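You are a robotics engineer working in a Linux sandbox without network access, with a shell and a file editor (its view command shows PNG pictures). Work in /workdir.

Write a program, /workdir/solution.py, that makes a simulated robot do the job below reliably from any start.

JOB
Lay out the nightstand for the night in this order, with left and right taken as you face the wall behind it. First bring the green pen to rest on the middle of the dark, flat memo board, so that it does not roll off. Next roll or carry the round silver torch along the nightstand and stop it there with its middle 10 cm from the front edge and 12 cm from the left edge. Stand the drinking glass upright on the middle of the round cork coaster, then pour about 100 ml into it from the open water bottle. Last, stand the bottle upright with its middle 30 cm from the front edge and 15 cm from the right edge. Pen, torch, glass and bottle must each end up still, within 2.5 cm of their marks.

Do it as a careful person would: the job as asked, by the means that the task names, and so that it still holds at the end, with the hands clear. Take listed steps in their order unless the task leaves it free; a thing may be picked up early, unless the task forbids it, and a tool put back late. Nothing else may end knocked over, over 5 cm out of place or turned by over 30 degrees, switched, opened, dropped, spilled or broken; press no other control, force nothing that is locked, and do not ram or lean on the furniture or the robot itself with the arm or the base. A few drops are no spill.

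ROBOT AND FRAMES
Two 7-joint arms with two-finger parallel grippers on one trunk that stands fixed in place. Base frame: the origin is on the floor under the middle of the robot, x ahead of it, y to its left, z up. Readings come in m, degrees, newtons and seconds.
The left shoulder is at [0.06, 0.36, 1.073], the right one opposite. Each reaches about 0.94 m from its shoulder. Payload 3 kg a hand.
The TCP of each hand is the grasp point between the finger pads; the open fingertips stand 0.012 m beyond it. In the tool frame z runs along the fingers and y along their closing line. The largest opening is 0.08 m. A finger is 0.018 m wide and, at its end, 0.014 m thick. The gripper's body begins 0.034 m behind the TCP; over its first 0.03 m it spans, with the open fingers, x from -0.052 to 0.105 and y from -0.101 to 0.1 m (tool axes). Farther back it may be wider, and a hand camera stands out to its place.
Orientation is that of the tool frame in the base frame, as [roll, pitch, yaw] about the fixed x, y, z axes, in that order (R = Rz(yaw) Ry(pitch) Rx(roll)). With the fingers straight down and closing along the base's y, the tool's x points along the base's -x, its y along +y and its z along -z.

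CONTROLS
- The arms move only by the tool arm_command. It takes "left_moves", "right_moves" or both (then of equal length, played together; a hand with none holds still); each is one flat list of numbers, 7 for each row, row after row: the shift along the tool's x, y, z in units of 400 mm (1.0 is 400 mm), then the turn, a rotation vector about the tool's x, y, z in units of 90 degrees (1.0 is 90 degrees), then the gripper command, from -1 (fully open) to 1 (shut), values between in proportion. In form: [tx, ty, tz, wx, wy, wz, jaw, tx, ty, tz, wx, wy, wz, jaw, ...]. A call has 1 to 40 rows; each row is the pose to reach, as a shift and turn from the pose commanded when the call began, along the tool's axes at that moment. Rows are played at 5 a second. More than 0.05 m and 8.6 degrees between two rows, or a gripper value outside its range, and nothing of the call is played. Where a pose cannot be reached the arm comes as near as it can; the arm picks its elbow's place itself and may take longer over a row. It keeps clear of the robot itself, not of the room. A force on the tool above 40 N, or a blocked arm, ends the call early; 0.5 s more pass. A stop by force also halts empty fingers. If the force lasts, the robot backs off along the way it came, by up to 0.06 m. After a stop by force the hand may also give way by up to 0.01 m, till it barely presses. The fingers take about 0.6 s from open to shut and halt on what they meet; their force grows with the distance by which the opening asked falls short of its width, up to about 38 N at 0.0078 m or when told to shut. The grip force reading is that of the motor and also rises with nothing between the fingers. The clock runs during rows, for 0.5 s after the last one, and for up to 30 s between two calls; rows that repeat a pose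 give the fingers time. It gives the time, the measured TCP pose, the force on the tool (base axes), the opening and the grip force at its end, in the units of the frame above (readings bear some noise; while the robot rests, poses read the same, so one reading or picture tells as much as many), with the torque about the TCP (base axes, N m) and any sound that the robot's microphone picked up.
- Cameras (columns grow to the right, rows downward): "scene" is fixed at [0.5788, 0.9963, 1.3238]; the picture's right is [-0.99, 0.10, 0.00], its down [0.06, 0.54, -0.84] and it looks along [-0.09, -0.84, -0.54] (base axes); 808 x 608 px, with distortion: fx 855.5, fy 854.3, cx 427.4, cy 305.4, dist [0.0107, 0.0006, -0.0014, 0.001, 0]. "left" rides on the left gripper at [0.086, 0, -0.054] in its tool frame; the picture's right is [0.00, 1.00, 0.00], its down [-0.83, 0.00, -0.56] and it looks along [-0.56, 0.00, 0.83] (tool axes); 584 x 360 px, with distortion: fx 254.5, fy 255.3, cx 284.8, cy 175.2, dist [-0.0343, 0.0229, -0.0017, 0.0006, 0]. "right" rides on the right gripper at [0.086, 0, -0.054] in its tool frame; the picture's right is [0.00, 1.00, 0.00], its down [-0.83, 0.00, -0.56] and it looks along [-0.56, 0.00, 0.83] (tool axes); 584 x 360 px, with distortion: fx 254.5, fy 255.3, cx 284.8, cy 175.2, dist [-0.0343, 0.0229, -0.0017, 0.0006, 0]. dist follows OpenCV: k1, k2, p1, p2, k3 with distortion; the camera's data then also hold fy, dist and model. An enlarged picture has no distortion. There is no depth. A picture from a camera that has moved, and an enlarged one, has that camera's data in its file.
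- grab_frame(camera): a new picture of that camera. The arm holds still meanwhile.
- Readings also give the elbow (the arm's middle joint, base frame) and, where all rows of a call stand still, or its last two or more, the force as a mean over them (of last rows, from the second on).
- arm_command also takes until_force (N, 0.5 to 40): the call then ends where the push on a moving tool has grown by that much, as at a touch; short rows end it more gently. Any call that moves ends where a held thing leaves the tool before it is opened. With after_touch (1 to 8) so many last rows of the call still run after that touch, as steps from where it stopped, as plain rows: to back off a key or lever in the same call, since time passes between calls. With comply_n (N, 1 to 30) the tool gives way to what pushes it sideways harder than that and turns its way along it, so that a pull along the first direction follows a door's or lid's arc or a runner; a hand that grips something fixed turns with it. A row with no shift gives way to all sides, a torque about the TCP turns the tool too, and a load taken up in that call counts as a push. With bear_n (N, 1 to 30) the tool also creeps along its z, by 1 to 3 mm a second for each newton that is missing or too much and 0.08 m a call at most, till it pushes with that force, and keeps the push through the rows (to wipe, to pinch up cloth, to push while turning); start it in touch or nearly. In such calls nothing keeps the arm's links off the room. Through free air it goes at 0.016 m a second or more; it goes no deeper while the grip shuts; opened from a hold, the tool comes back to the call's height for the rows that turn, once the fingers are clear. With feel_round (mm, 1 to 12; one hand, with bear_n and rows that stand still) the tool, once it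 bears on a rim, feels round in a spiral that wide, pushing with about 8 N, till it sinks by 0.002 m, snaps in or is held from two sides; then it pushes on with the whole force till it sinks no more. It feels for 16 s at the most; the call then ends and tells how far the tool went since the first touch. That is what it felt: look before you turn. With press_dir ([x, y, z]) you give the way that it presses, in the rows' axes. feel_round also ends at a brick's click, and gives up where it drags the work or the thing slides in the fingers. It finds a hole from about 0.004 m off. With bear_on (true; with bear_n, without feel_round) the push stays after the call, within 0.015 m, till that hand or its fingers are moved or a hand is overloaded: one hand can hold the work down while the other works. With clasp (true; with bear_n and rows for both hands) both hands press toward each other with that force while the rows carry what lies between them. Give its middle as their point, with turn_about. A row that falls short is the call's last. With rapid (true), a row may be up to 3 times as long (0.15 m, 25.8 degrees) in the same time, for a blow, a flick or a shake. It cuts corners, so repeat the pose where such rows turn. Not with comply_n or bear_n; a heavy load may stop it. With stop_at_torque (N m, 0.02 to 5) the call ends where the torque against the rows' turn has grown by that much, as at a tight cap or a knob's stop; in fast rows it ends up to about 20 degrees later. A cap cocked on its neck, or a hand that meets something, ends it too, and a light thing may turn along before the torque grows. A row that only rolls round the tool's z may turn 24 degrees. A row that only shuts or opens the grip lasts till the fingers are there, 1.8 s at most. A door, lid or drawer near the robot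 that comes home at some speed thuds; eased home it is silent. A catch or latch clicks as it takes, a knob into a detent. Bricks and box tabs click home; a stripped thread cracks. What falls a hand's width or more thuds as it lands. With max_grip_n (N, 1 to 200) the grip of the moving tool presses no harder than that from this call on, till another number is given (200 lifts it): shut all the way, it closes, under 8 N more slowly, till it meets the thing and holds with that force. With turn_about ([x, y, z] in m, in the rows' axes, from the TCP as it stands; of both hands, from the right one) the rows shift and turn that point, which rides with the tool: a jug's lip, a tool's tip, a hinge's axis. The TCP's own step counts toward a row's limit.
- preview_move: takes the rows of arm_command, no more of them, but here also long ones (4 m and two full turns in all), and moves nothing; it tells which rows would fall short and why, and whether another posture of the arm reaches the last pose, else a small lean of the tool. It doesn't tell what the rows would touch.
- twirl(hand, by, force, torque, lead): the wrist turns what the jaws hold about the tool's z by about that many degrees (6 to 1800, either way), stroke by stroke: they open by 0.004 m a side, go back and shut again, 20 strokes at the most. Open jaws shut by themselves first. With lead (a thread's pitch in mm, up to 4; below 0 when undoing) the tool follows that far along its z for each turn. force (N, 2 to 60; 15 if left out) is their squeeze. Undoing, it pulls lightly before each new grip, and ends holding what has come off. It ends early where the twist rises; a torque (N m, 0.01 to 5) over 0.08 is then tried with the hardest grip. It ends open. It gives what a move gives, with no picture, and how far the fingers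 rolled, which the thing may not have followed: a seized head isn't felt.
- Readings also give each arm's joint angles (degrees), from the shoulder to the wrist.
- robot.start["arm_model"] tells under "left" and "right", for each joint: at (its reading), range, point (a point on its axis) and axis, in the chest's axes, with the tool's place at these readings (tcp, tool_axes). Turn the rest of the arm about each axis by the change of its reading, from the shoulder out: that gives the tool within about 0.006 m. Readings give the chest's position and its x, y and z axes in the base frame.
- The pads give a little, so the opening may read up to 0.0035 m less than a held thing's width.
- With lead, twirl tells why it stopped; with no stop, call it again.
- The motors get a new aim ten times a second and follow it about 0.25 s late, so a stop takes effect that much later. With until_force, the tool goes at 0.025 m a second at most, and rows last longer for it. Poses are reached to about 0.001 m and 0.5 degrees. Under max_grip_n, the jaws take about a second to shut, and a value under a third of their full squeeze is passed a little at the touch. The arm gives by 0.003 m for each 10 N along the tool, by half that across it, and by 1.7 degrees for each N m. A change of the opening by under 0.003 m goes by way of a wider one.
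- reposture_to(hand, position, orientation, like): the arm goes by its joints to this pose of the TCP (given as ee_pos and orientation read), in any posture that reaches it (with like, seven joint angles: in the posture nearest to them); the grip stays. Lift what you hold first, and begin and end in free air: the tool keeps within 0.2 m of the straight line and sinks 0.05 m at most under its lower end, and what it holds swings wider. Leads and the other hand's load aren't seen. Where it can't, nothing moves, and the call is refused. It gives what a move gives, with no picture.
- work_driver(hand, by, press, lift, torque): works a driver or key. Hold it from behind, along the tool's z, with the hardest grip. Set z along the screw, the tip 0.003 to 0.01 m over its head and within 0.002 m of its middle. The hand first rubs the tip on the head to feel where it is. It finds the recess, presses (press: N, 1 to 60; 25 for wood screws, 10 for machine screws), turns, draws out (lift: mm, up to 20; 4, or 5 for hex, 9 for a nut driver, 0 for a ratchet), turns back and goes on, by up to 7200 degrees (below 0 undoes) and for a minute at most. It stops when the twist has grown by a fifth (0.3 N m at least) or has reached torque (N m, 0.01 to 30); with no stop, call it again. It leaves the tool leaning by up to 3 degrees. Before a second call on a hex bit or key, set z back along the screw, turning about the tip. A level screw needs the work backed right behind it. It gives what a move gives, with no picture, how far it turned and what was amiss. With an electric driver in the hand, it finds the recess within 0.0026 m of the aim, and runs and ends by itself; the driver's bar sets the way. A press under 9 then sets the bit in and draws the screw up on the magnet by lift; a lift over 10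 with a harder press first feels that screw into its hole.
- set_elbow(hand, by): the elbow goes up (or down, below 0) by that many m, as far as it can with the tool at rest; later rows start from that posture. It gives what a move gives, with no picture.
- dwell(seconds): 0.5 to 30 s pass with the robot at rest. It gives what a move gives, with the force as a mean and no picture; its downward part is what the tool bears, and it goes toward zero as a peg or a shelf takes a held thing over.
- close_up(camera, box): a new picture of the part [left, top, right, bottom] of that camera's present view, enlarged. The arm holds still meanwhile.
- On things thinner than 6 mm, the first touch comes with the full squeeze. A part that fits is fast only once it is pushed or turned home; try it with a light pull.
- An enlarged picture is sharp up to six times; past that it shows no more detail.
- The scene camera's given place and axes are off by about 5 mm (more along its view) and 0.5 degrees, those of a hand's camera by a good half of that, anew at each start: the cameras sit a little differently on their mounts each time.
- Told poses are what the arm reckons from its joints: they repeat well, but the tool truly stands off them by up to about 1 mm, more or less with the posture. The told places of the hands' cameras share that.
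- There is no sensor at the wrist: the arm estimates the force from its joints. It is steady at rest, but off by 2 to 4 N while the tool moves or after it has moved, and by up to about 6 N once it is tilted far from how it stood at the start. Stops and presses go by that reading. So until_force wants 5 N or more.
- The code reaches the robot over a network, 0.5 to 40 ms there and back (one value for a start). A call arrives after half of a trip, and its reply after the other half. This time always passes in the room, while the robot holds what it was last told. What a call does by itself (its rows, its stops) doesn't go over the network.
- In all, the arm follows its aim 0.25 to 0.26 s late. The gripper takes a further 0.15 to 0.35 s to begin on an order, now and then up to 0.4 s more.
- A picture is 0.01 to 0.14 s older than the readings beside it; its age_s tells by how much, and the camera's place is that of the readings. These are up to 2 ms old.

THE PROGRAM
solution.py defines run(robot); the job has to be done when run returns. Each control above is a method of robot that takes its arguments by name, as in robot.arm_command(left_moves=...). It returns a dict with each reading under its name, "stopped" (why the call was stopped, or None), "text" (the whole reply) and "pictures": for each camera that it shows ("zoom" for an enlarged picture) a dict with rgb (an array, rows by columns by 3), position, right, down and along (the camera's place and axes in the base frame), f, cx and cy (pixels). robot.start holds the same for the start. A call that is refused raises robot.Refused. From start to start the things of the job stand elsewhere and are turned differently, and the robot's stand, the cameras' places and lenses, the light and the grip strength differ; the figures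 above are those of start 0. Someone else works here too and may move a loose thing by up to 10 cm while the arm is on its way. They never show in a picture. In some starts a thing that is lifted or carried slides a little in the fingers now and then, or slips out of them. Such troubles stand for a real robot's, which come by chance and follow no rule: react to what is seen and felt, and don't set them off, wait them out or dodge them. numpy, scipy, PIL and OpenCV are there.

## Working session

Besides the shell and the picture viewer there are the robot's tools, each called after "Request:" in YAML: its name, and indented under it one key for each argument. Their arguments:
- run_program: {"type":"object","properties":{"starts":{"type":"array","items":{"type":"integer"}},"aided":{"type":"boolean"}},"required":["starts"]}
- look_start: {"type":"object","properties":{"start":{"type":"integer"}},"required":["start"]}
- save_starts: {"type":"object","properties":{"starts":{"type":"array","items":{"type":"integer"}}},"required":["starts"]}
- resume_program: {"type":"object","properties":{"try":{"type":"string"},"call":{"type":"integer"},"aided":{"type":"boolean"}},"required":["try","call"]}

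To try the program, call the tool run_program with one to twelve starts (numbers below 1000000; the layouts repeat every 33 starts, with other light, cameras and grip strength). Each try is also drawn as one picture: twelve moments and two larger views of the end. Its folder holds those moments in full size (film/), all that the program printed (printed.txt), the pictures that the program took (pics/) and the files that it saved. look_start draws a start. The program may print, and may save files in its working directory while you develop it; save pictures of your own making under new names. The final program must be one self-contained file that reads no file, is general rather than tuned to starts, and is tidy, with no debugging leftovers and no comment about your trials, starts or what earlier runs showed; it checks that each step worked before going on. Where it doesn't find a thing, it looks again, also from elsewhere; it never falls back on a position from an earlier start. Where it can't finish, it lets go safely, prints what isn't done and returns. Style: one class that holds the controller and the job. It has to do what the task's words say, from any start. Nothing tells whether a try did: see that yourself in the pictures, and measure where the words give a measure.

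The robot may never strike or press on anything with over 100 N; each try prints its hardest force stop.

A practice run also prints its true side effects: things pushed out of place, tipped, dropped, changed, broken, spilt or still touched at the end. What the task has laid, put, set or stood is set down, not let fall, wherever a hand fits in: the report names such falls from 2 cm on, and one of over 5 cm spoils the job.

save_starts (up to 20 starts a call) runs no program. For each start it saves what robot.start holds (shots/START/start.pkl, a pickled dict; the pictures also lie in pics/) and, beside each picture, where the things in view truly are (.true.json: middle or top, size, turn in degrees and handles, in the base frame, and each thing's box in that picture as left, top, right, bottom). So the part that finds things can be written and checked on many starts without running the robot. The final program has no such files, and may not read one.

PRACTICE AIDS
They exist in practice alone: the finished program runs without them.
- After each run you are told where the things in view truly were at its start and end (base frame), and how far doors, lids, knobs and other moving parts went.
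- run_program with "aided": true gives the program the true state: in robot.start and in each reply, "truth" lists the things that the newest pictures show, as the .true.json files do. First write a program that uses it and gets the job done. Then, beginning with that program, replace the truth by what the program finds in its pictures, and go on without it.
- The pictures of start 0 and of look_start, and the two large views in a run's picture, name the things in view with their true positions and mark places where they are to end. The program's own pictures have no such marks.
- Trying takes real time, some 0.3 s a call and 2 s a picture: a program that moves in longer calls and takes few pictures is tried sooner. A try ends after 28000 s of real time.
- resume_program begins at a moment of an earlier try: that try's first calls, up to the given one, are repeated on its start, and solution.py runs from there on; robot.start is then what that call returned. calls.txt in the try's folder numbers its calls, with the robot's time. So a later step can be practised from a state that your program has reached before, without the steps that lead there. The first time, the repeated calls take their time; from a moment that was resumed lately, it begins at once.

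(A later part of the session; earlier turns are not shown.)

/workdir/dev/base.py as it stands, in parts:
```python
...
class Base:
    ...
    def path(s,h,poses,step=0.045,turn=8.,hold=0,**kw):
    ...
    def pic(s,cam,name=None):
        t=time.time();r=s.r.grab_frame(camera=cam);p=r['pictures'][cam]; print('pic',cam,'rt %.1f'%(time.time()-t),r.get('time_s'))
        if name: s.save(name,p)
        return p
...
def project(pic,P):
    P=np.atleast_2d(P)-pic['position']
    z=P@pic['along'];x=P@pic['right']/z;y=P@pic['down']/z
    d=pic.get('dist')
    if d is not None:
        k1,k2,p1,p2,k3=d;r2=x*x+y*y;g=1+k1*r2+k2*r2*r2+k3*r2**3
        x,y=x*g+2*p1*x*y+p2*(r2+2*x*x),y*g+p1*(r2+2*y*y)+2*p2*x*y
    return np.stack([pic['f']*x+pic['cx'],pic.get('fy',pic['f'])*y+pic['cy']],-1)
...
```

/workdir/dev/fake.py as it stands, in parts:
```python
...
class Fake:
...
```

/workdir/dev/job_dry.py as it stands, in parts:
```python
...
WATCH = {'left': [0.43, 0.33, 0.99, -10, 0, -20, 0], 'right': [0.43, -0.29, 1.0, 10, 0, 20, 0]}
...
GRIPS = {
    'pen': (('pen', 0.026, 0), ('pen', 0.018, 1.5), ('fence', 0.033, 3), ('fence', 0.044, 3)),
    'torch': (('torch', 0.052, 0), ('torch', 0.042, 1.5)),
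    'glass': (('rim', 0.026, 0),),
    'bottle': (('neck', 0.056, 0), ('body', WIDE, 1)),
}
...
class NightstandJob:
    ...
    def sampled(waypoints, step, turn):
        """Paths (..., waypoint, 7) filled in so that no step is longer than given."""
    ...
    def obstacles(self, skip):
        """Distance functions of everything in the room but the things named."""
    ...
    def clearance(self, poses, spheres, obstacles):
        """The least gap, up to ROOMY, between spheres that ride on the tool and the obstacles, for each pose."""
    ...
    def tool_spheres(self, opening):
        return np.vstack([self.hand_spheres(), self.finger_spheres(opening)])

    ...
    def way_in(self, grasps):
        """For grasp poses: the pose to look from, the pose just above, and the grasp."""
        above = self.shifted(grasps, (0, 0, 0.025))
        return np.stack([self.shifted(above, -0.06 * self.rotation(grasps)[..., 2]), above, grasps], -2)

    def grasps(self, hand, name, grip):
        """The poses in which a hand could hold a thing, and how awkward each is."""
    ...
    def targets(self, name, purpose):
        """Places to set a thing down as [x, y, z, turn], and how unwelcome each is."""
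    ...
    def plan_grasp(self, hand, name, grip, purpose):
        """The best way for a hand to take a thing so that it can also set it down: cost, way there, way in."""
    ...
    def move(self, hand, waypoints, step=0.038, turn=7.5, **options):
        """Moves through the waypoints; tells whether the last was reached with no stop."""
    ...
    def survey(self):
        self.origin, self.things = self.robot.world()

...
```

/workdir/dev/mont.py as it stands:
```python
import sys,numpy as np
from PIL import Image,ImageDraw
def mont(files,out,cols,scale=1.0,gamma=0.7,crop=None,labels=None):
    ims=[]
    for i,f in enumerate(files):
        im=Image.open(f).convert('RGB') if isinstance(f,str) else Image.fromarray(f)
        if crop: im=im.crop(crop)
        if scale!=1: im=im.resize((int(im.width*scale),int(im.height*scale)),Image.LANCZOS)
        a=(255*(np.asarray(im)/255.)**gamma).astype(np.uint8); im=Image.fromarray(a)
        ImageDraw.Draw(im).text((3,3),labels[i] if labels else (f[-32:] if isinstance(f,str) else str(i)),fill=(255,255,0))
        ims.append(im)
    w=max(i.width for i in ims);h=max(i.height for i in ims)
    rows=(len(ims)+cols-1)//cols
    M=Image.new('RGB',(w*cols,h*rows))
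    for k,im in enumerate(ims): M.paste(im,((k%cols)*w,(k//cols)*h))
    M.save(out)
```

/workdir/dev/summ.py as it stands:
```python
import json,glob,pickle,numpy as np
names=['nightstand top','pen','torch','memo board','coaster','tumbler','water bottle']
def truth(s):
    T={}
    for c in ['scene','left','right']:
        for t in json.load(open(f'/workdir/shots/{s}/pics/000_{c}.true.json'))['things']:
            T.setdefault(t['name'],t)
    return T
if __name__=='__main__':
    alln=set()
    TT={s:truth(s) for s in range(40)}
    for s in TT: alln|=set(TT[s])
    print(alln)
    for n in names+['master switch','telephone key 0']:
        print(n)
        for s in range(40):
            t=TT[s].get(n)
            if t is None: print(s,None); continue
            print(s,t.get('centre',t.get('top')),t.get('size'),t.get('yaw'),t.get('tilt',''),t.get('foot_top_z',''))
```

Request:
run_program:
  starts: [10]
  aided: true

```text
start 10: the program ran to its end; ended at 167 s after 104 calls; force stops 0; side effects: none; picture: runs/007_start10/film.png
truly, at the start (base frame, m): pen middle [0.482, 0.16, 0.555], turned -90.0 degrees; memo board middle [0.54, -0.2, 0.554], turned 0.0 degrees; torch middle [0.438, -0.124, 0.572], turned -90.0 degrees; nightstand top top [0.59, -0.023, 0.55], turned -90.0 degrees; tumbler middle [0.681, -0.164, 0.596], turned 83.0 degrees; coaster middle [0.59, -0.04, 0.553], turned -90.0 degrees; water bottle middle [0.747, -0.037, 0.637], turned -33.0 degrees; do-not-disturb switch middle [0.792, 0.146, 0.823], turned to -3.5 degrees (shut -4.0, open 4.0); make-up-room switch middle [0.792, 0.112, 0.823], turned to -3.5 degrees (shut -4.0, open 4.0); left lamp switch middle [0.792, 0.06, 0.823], turned to -3.5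 degrees (shut -4.0, open 4.0); right lamp switch middle [0.792, 0.026, 0.823], turned to -3.5 degrees (shut -4.0, open 4.0); master switch middle [0.792, -0.043, 0.823], turned to 3.5 degrees (shut -4.0, open 4.0); telephone handset middle [0.681, 0.161, 0.602], turned -90.0 degrees; tote bag middle [0.486, -0.638, 0.724]; telephone key star middle [0.628, 0.114, 0.583], slid to -0.0 (shut 0.0, open 0.002); telephone key 7 middle [0.646, 0.114, 0.585], slid to -0.0 (shut 0.0, open 0.002)
truly, at the end (base frame, m): pen middle [0.541, -0.198, 0.562], turned -89.0 degrees; memo board middle [0.544, -0.2, 0.554], turned 1.0 degrees; torch middle [0.491, 0.13, 0.572], turned -91.0 degrees; nightstand top top [0.59, -0.023, 0.55], turned -90.0 degrees; tumbler middle [0.589, -0.041, 0.602], turned 99.0 degrees; coaster middle [0.59, -0.04, 0.553], turned -90.0 degrees; water bottle middle [0.692, -0.15, 0.637], turned -33.0 degrees; left pillow middle [0.684, 0.558, 0.721]; do-not-disturb switch middle [0.792, 0.146, 0.823], turned to -3.5 degrees (shut -4.0, open 4.0); tote bag middle [0.486, -0.638, 0.724]
truly, parts that move: do-not-disturb switch turns from -4 (shut) to 4 (open) degrees: -3.5 at the start, -3.5 to -3.5 on the way, -3.5 at the end; make-up-room switch turns from -4 (shut) to 4 (open) degrees: -3.5 at the start, -3.5 to -3.5 on the way, -3.5 at the end; left lamp switch turns from -4 (shut) to 4 (open) degrees: -3.5 at the start, -3.5 to -3.5 on the way, -3.5 at the end; right lamp switch turns from -4 (shut) to 4 (open) degrees: -3.5 at the start, -3.5 to -3.5 on the way, -3.5 at the end; master switch turns from -4 (shut) to 4 (open) degrees: 3.5 at the start, 3.5 to 3.5 on the way, 3.5 at the end; telephone key star slides from 0 (shut) to 2 (open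) mm: -0 at the start, -0 to -0 on the way, -0 at the end; telephone key 7 slides from 0 (shut) to 2 (open) mm: -0 at the start, -0 to -0 on the way, -0 at the end; telephone redial key slides from 0 (shut) to 2 (open) mm: -0 at the start, -0 to -0 on the way, -0 at the end
 0.0, 2.5, 0.0]
  MOVED pen [0.0, 0.0, 0.0, 0.0] tilt 36
  plan glass: ('right', ('rim', 0.026), 'mark') cost 0.0 pose [-0.03, -0.021, 0.083, -55.0, 0.0, 2.5, 0.0]
  grip glass 0.0048 33.9
  carry glass: cost 1.8 rise 0.011 turn 15
  MOVED pen [0.0, 0.0, 0.0, 0.0] tilt 36
  MOVED pen [0.0, 0.0, 0.0, 0.0] tilt 36
  stop right stopped in row 9 (right hand): the force on the tool changed by as much as was asked; the commanded pose now lies on the row's line, as far along as the tool got [ 0.0009 -0.0003  0.0047]
  home right 1 [-14.0, -24.0, 18.0, 153.0, 32.0, 57.0, -28.0]
  MOVED pen [0.0, 0.0, 0.0, 0.0] tilt 36
  MOVED pen [0.0, 0.0, 0.0, 0.0] tilt 36
t=88 next: pour
  plan bottle: ('right', ('body', 0.08), 'mark') cost 4.0 pose [-0.003, 0.001, 0.099, 162.0, -58.0, 0.0, 0.0]
  MOVED pen [0.0, 0.0, 0.0, 0.0] tilt 36
  plan bottle: ('right', ('body', 0.08), 'mark') cost 2.2 pose [-0.003, 0.001, 0.099, 162.0, -58.0, 0.0, 0.0]
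  grip bottle 0.054 34.1
  carry bottle: cost 5.8 rise 0.026 turn 0
  pour plan (np.int64(162), 65) gap 0.010 ease 29
  MOVED pen [0.0, 0.0, 0.0, 0.0] tilt 36
  MOVED pen [0.0, 0.0, 0.0, 0.0] tilt 36
  MOVED pen [0.0, 0.0, 0.0, 0.0] tilt 36
  MOVED pen [0.0, 0.0, 0.0, 0.0] tilt 36
  tilt 50 [-0.24, 0.03, -2.96] [0.29, -0.22, -0.01] 0.054 
  MOVED pen [0.0, 0.0, 0.0, 0.0] tilt 36
  tilt 62 [0.0, 1.07, -2.86] [0.41, -0.3, 0.07] 0.054 
  MOVED pen [0.0, 0.0, 0.0, 0.0] tilt 36
  tilt 68 [-0.01, 0.09, -3.42] [0.23, -0.32, 0.19] 0.054 
  MOVED pen [0.0, 0.0, 0.0, 0.0] tilt 36
  tilt 72 [-0.71, 1.52, -3.37] [0.17, -0.18, 0.09] 0.054 
  MOVED pen [0.0, 0.0, 0.0, 0.0] tilt 36
  tilt 76 [-1.2, 0.55, -2.39] [0.28, -0.07, 0.34] 0.054 
  MOVED pen [0.0, 0.0, 0.0, 0.0] tilt 36
  tilt 80 [-0.84, 0.59, -2.29] [0.24, -0.34, 0.11] 0.054 
  MOVED pen [0.0, 0.0, 0.0, 0.0] tilt 36
  MOVED pen [0.0, 0.0, 0.0, 0.0] tilt 36
  MOVED pen [0.0, 0.0, 0.0, 0.0] tilt 36
  MOVED pen [0.0, 0.0, 0.0, 0.0] tilt 36
  MOVED pen [0.0, 0.0, 0.0, 0.0] tilt 36
  MOVED pen [0.0, 0.0, 0.0, 0.0] tilt 36
  carry bottle: cost 3.4 rise 0.026 turn 0
  MOVED pen [0.0, 0.0, 0.0, 0.0] tilt 36
  MOVED pen [0.0, 0.0, 0.0, 0.0] tilt 36
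  stop right stopped in row 19 (right hand): the force on the tool changed by as much as was asked; the commanded pose now lies on the row's line, as far along as the tool got [ 0.0005 -0.      0.0035]
  home right 0 [-4.0, -23.0, 7.0, 154.0, 28.0, 55.0, -24.0]
  MOVED pen [0.0, 0.0, 0.0, 0.0] tilt 36
  MOVED pen [0.0, 0.0, 0.0, 0.0] tilt 36
t=167 next: None
```

```bash
cd /workdir; ls runs runs/007_start10; grep -v "MOVED pen \[0.0, 0.0, 0.0, 0.0\]" runs/007_start10/printed.txt | cut -c1-200 | head -24
```

```text
runs:
003_start2
004_start2
005_start8
006_start26
007_start10

runs/007_start10:
calls.txt
film
film.png
p001_survey_left.pkl
p002_survey_right.pkl
p003_near_pen_right.pkl
p004_over_board_right.pkl
p005_side_board_left.pkl
p006_survey_left.pkl
p007_survey_right.pkl
p008_near_torch_right.pkl
p009_over_torch_right.pkl
p010_side_torch_left.pkl
p011_survey_left.pkl
p012_survey_right.pkl
p013_near_glass_right.pkl
p014_over_coaster_right.pkl
p015_side_coaster_left.pkl
p016_survey_left.pkl
p017_survey_right.pkl
p018_near_bottle_right.pkl
p019_pourfar_left.pkl
p020_pourfar0_left.pkl
p021_pournear_left.pkl
p022_pourscene_scene.pkl
p023_pour50_left.pkl
p024_pour62_left.pkl
p025_pour68_left.pkl
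p026_pour72_left.pkl
p027_pour76_left.pkl
p028_pour80_left.pkl
p029_pourown_right.pkl
p030_pourscenez_scene.pkl
p031_pourend_left.pkl
p032_pourendfull_left.pkl
p033_pourfar1_left.pkl
p034_over_bottle_right.pkl
p035_side_bottle_left.pkl
p036_survey_left.pkl
p037_survey_right.pkl
pics
printed.txt
solution.py
t=3 next: pen
  plan pen: ('right', ('pen', 0.026), 'mark') cost 3.8 pose [0.0, -0.015, 0.015, 90.0, 12.0, 0.0, 0.0]
  plan pen: ('right', ('pen', 0.026), 'mark') cost 2.2 pose [0.0, -0.015, 0.015, 90.0, 12.0, 0.0, 0.0]
  grip pen 0.0092 22.6
  carry pen: cost 5.2 rise 0.011 turn 0
  stop right stopped in row 8 (right hand): the force on the tool changed by as much as was asked; the commanded pose now lies on the row's line, as far along as the tool got [ 0.0001 -0.0005  0.0039]
  home right 1 [-28.0, -26.0, 31.0, 153.0, 39.0, 60.0, -33.0]
  MOVED pen [0.001, 0.003, -0.003, 1.0] tilt 36
  MOVED board [0.004, 0.0, 0.0, 1.0] tilt 0
t=33 next: torch
  plan torch: ('right', ('torch', 0.052), 'mark') cost 2.1 pose [0.0, 0.021, 0.024, 90.0, 0.0, -12.0, 0.0]
  plan torch: ('right', ('torch', 0.052), 'mark') cost 0.7 pose [0.0, 0.021, 0.024, 90.0, 0.0, -12.0, 0.0]
  grip torch 0.0285 33.6
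  carry torch: cost 2.5 rise 0.011 turn 0
  stop right stopped in row 12 (right hand): the force on the tool changed by as much as was asked; the commanded pose now lies on the row's line, as far along as the tool got [0.0009 0.0001 0.005 ]
  home right 0 [-36.0, -28.0, 38.0, 152.0, 42.0, 64.0, -36.0]
t=64 next: glass
  plan glass: ('right', ('rim', 0.026), 'mark') cost 1.4 pose [-0.03, -0.021, 0.083, -55.0, 0.0, 2.5, 0.0]
  plan glass: ('right', ('rim', 0.026), 'mark') cost 0.0 pose [-0.03, -0.021, 0.083, -55.0, 0.0, 2.5, 0.0]
  grip glass 0.0048 33.9
  carry glass: cost 1.8 rise 0.011 turn 15
  stop right stopped in row 9 (right hand): the force on the tool changed by as much as was asked; the commanded pose now lies on the row's line, as far along as the tool got [ 0.0009 -0.0003  0.0047]
  home right 1 [-14.0, -24.0, 18.0, 153.0, 32.0, 57.0, -28.0]
t=88 next: pour
```

View /workdir/runs/007_start10/film.png

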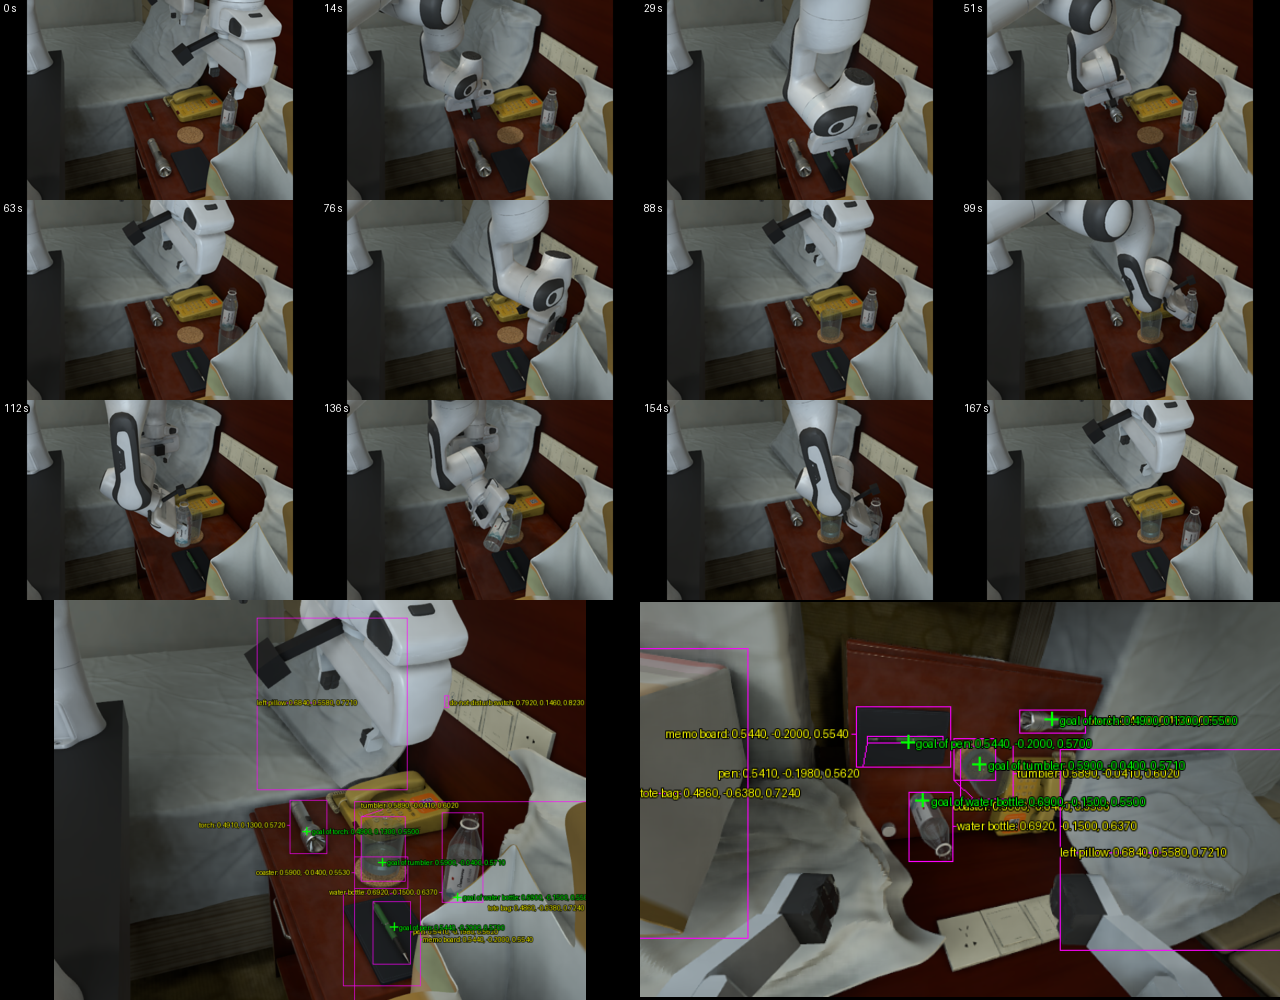

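```bash
cd /workdir/dev; python3 - <<'E'
import pickle,glob
from mont import mont
fs=sorted(glob.glob('/workdir/runs/007_start10/p0[23]*.pkl'))
fs=[f for f in fs if 'pour' in f and 'scene.pkl' not in f]
mont([pickle.load(open(f,'rb'))['pic']['rgb'] for f in fs],'m1.png',3,0.9,0.7,labels=[f.split('/')[-1] for f in fs])
d=pickle.load(open(fs[-1],'rb'))
print([t for t in d['truth'] if t['name'] in('tumbler','water bottle','pen')])
E
head -c 600 /workdir/runs/007_start10/calls.txt
```

```text
[{'name': 'pen', 'centre': [0.541, -0.198, 0.562], 'size': [0.142, 0.012, 0.01], 'yaw': -89.0, 'tilt': 36, 'foot_top_z': [0.554, 0.569]}, {'name': 'tumbler', 'centre': [0.589, -0.041, 0.602], 'size': [0.08, 0.078, 0.092], 'yaw': 99.0, 'tilt': 0, 'foot_top_z': [0.556, 0.648]}, {'name': 'water bottle', 'centre': [0.532, -0.103, 0.663], 'size': [0.056, 0.056, 0.175], 'yaw': -33.0, 'tilt': 0, 'foot_top_z': [0.575, 0.751]}]
1 2.0 s arm_command
2 3.1 s arm_command
3 3.1 s grab_frame
4 3.2 s grab_frame
5 8.2 s arm_command
6 8.3 s grab_frame
7 10.6 s arm_command
8 11.9 s arm_command
9 13.7 s arm_command
10 15.6 s arm_command
11 17.3 s arm_command
12 23.3 s arm_command
13 23.3 s grab_frame
14 23.4 s grab_frame
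15 25.6 s arm_command
16 27.2 s arm_command
17 29.3 s arm_command
18 33.3 s arm_command
19 33.3 s grab_frame
20 33.4 s grab_frame
21 37.2 s arm_command
22 37.9 s arm_command
23 37.9 s grab_frame
24 40.5 s arm_command
25 41.9 s arm_command
26 43.6 s arm_command
27 45.1 s arm_command
28 46.7 s arm_command
29 51.2
```

View /workdir/dev/m1.png

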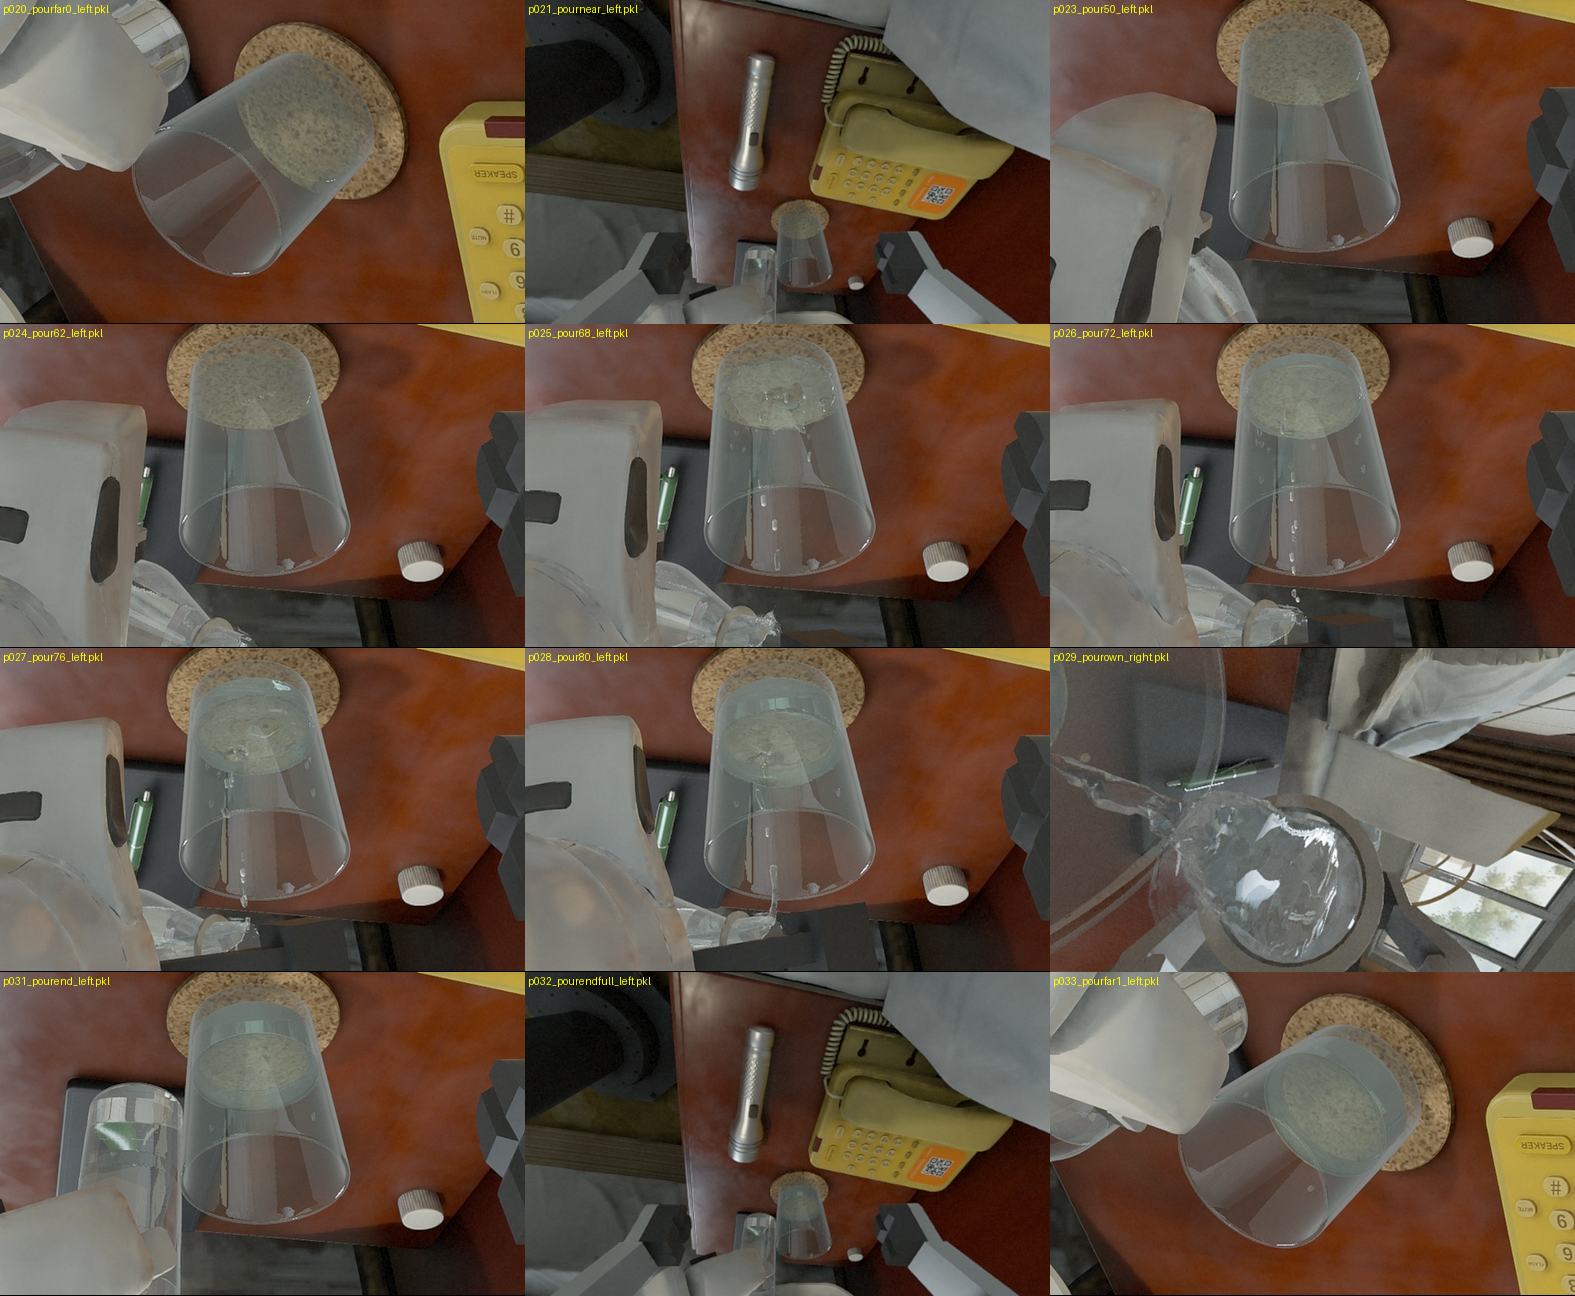

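```bash
cd /workdir/dev; cat > unwrap.py <<'E'
import pickle,glob,numpy as np,cv2
from base import *
def unwrap(pic,c,rad=lambda h:0.032+0.0485*h,half=180,hs=np.arange(-0.005,0.1,0.00025),n=240):
    d=pic['position'][:2]-c[:2];a0=np.arctan2(d[1],d[0])
    a=a0+np.radians(np.linspace(-90,270,n) if half==180 else np.linspace(-half,half,n));r=rad(hs)[:,None]
    P=np.stack(np.broadcast_arrays(c[0]+r*np.cos(a),c[1]+r*np.sin(a),c[2]+hs[:,None]),-1)
    uv=project(pic,P.reshape(-1,3)).reshape(len(hs),n,2).astype(np.float32)
    return cv2.remap(pic['rgb'],uv[...,0],uv[...,1],cv2.INTER_LINEAR),hs
E
python3 - <<'E'
from unwrap import *
from mont import mont
fs=[f for f in sorted(glob.glob('/workdir/runs/007_start10/p0[23]*.pkl')) if any(k in f for k in('pour50','pour72','pour76','pour80','pourend_','pourfar1'))]
ims=[]
for f in fs:
    d=pickle.load(open(f,'rb')); im,hs=unwrap(d['pic'],np.array([0.589,-0.041,0.556]),n=260)
    im=im[::-1].copy()
    for h in range(0,100,10):
        y=len(hs)-1-int((h/1000+0.005)/0.00025); cv2.line(im,(0,y),(12,y),(255,255,0),1); cv2.line(im,(124,y),(136,y),(255,255,0),1);cv2.putText(im,str(h),(14,y+4),0,0.35,(255,255,0))
    ims.append(im)
mont(ims,'m1.png',6,1,0.8,labels=[f.split('/')[-1][5:-9] for f in fs])
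E
python3 - <<'E'
import pickle,glob,sys
sys.path.insert(0,'/workdir/dev')
from mont import mont
fs=sorted(glob.glob('/workdir/runs/007_start10/p0*.pkl'))
fs=[f for f in fs if 'pour' not in f and any(k in f for k in ('001','002','003','004','008','009','013','014','018','034','035','037'))  and f.split('/')[-1][1:4] in ('001','002','003','004','008','009','013','014','018','034','035','037')]
mont([pickle.load(open(f,'rb'))['pic']['rgb'] for f in fs],'/workdir/dev/m2.png',3,0.9,0.7,labels=[f.split('/')[-1] for f in fs])
E
```

```text
(no output)
```

View /workdir/dev/m1.png

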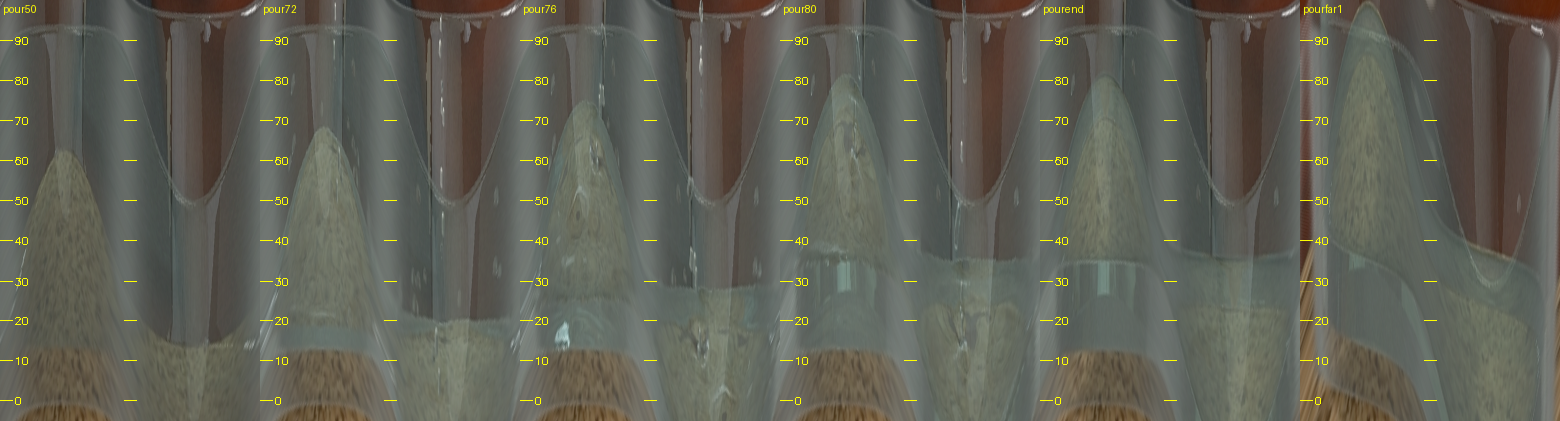

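View /workdir/dev/m2.png

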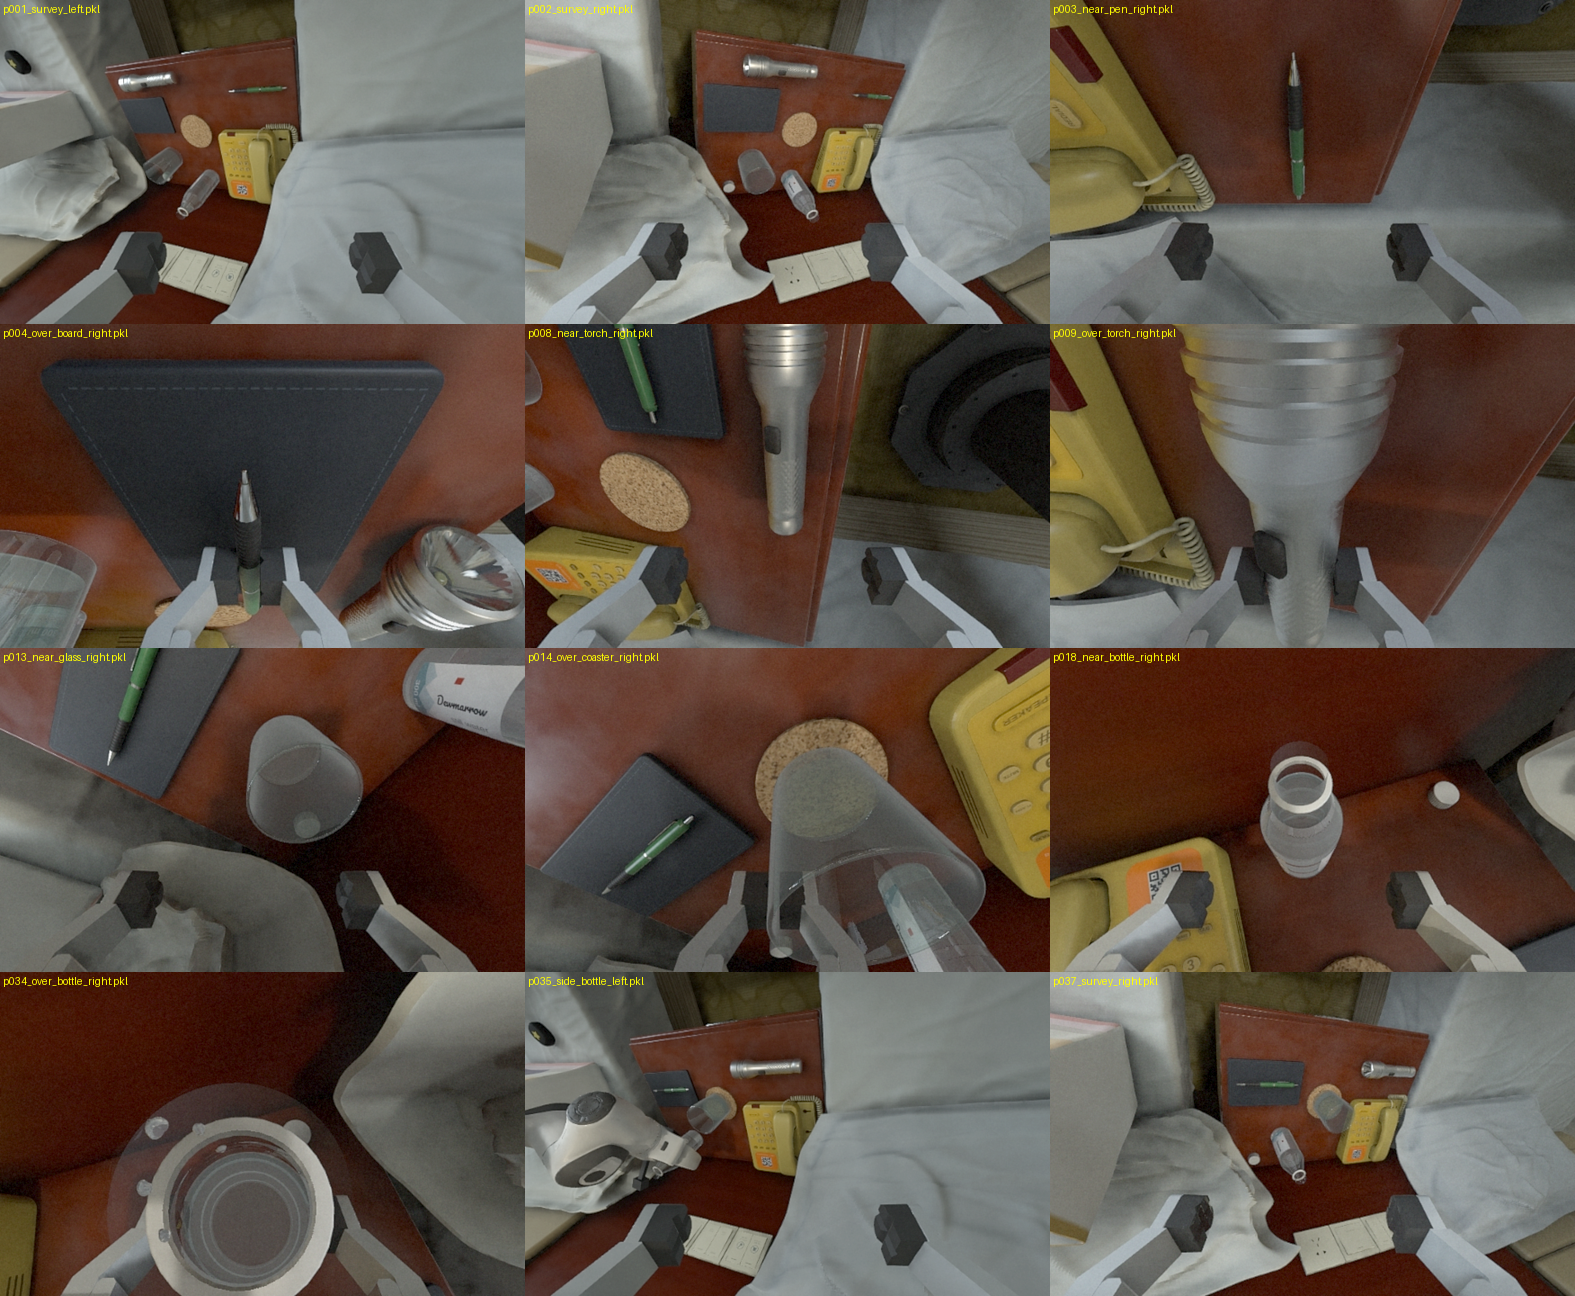

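```bash
cd /workdir/dev; cat > dbg.py <<'E'
import sys,numpy as np
from fake import *
import job_dry as J
def setup(n):
    f=Fake(n); j=J.NightstandJob(f); j.survey()
    for h in J.HANDS: j.move(h,J.WATCH[h] if not hasattr(j,'watch') else j.watch(h))
    return f,j
def why(j,hand,name,grip,top=4):
    g,c=j.grasps(hand,name,grip); tool=j.tool_spheres(grip[1]); e=j.sampled(j.way_in(g),0.03,10); ob=j.obstacles({name})
    gaps=np.array([j.clearance(e,tool,[o]).min(1) for o in ob]); m=gaps.min(0)
    for k in np.argsort(-m+c*1e-4)[:top]: print(hand,grip,np.round(g[k]-np.r_[j.things[name][:3],0,0,0,0],3).tolist(),'gap %.4f'%m[k],'by',[(i,round(gaps[i,k],3)) for i in np.argsort(gaps[:,k])[:2]])
E
python3 - <<'E' 2>&1 | sed 's/np.int64//g;s/np.float64//g'
from dbg import *
f,j=setup(22)
for grip in J.GRIPS['pen']:
    why(j,'left','pen',grip,2)
print(j.targets('pen','drag'))
for grip in J.GRIPS['pen']:
    for pu in ('mark','aside','drag'): print(grip,pu,j.plan_grasp('left','pen',grip,pu)[0],end=' | ')
print()
f,j=setup(25)
f.th['glass']=np.r_[f.th['coaster'][:2],0.556,0]; f.th['pen'][:3]=f.th['board'][:3]+[0,0,0.007]; f.th['torch'][:2]=f.o[:2]+[0.1,0.155]; j.survey()
for h in J.HANDS:
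    for grip in J.GRIPS['bottle']: why(j,h,'bottle',grip,3)
E
```

```text
Traceback (most recent call last):
  File "<stdin>", line 4, in <module>
  File "/workdir/dev/dbg.py", line 9, in why
    g,c=j.grasps(hand,name,grip); tool=j.tool_spheres(grip[1]); e=j.sampled(j.way_in(g),0.03,10); ob=j.obstacles({name})
        ~~~~~~~~^^^^^^^^^^^^^^^^
  File "/workdir/dev/job_dry.py", line 353, in grasps
    thing, (low, high), (kind, opening), rows = self.things[name], HEADINGS[hand], grip, []
                        ^^^^^^^^^^^^^^^
ValueError: too many values to unpack (expected 2)
```

```bash
cd /workdir/dev; python3 - <<'E' 2>&1 | sed 's/np.int64//g;s/np.float64//g'
from dbg import *
f,j=setup(22)
for grip in J.GRIPS['pen']:
    why(j,'left','pen',grip[:2],2)
print(j.targets('pen','drag'))
for grip in J.GRIPS['pen']:
    for pu in ('mark','aside'): print(grip,pu,j.plan_grasp('left','pen',grip[:2],pu)[0],end=' | ')
print()
f,j=setup(25)
f.th['glass']=np.r_[f.th['coaster'][:2],0.556,0]; f.th['pen'][:3]=f.th['board'][:3]+[0,0,0.007]; f.th['torch'][:2]=f.o[:2]+[0.1,0.155]; j.survey()
for h in J.HANDS:
    for grip in J.GRIPS['bottle']: why(j,h,'bottle',grip[:2],3)
E
```

```text
left ('pen', 0.026) [0.0, 0.0, 0.013, -90.0, 0.0, 0.0, 0.0] gap 0.0005 by [((13), (0.0)), ((3), (0.005))]
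left ('pen', 0.026) [0.0, 0.0, 0.013, 90.0, 0.0, 0.0, 0.0] gap 0.0005 by [((13), (0.0)), ((3), (0.005))]
left ('pen', 0.018) [0.0, 0.0, 0.013, -90.0, 0.0, 0.0, 0.0] gap 0.0005 by [((13), (0.0)), ((3), (0.005))]
left ('pen', 0.018) [0.0, 0.0, 0.013, 90.0, 0.0, 0.0, 0.0] gap 0.0005 by [((13), (0.0)), ((3), (0.005))]
left ('fence', 0.033) [0.0, 0.0, 0.013, 75.0, 0.0, 0.0, 0.0] gap 0.0005 by [((13), (0.0)), ((3), (0.002))]
left ('fence', 0.033) [0.0, 0.0, 0.013, 105.0, 0.0, 0.0, 0.0] gap 0.0005 by [((13), (0.0)), ((3), (0.006))]
left ('fence', 0.044) [0.0, 0.0, 0.013, -45.0, 0.0, 0.0, 0.0] gap 0.0005 by [((13), (0.0)), ((4), (0.008))]
left ('fence', 0.044) [0.0, 0.0, 0.013, -135.0, 0.0, 0.0, 0.0] gap 0.0005 by [((13), (0.0)), ((4), (0.008))]
(array([[0.503, 0.239, 0.549, 0.   ],
       [0.573, 0.239, 0.549, 0.   ],
       [0.598, 0.239, 0.549, 0.   ]]), array([0.9945, 2.8345, 3.8345]))
('pen', 0.026, 0) mark inf | ('pen', 0.026, 0) aside inf | ('pen', 0.018, 1.5) mark inf | ('pen', 0.018, 1.5) aside inf | ('fence', 0.033, 3) mark inf | ('fence', 0.033, 3) aside inf | ('fence', 0.044, 3) mark inf | ('fence', 0.044, 3) aside inf | 
left ('neck', 0.056) [0.0, 0.0, 0.16, -25.0, 42.0, 0.0, 0.0] gap -0.0123 by [((1), (-0.012)), ((0), (-0.007))]
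left ('neck', 0.056) [0.0, 0.0, 0.16, -15.0, 42.0, 0.0, 0.0] gap -0.0206 by [((6), (-0.021)), ((1), (-0.001))]
left ('neck', 0.056) [0.0, 0.0, 0.16, -25.0, 30.0, 0.0, 0.0] gap -0.0220 by [((1), (-0.022)), ((0), (-0.014))]
left ('body', 0.08) [-0.003, 0.001, 0.099, -198.0, -70.0, 0.0, 0.0] gap 0.0005 by [((0), (0.001)), ((6), (0.002))]
left ('body', 0.08) [-0.003, 0.001, 0.099, -198.0, -64.0, 0.0, 0.0] gap -0.0012 by [((6), (-0.001)), ((0), (0.0))]
left ('body', 0.08) [-0.003, 0.001, 0.099, -204.0, -70.0, 0.0, 0.0] gap -0.0043 by [((0), (-0.004)), ((6), (0.012))]
right ('neck', 0.056) [0.0, 0.0, 0.16, -25.0, 42.0, 0.0, 0.0] gap -0.0123 by [((1), (-0.012)), ((0), (-0.007))]
right ('neck', 0.056) [0.0, 0.0, 0.16, -15.0, 42.0, 0.0, 0.0] gap -0.0206 by [((6), (-0.021)), ((1), (-0.001))]
right ('neck', 0.056) [0.0, 0.0, 0.16, -25.0, 30.0, 0.0, 0.0] gap -0.0220 by [((1), (-0.022)), ((0), (-0.014))]
right ('body', 0.08) [-0.003, 0.001, 0.099, 162.0, -70.0, 0.0, 0.0] gap 0.0005 by [((0), (0.001)), ((6), (0.002))]
right ('body', 0.08) [-0.003, 0.001, 0.099, 162.0, -64.0, 0.0, 0.0] gap -0.0012 by [((6), (-0.001)), ((0), (0.0))]
right ('body', 0.08) [-0.003, 0.001, 0.099, 156.0, -70.0, 0.0, 0.0] gap -0.0043 by [((0), (-0.004)), ((6), (0.012))]
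```

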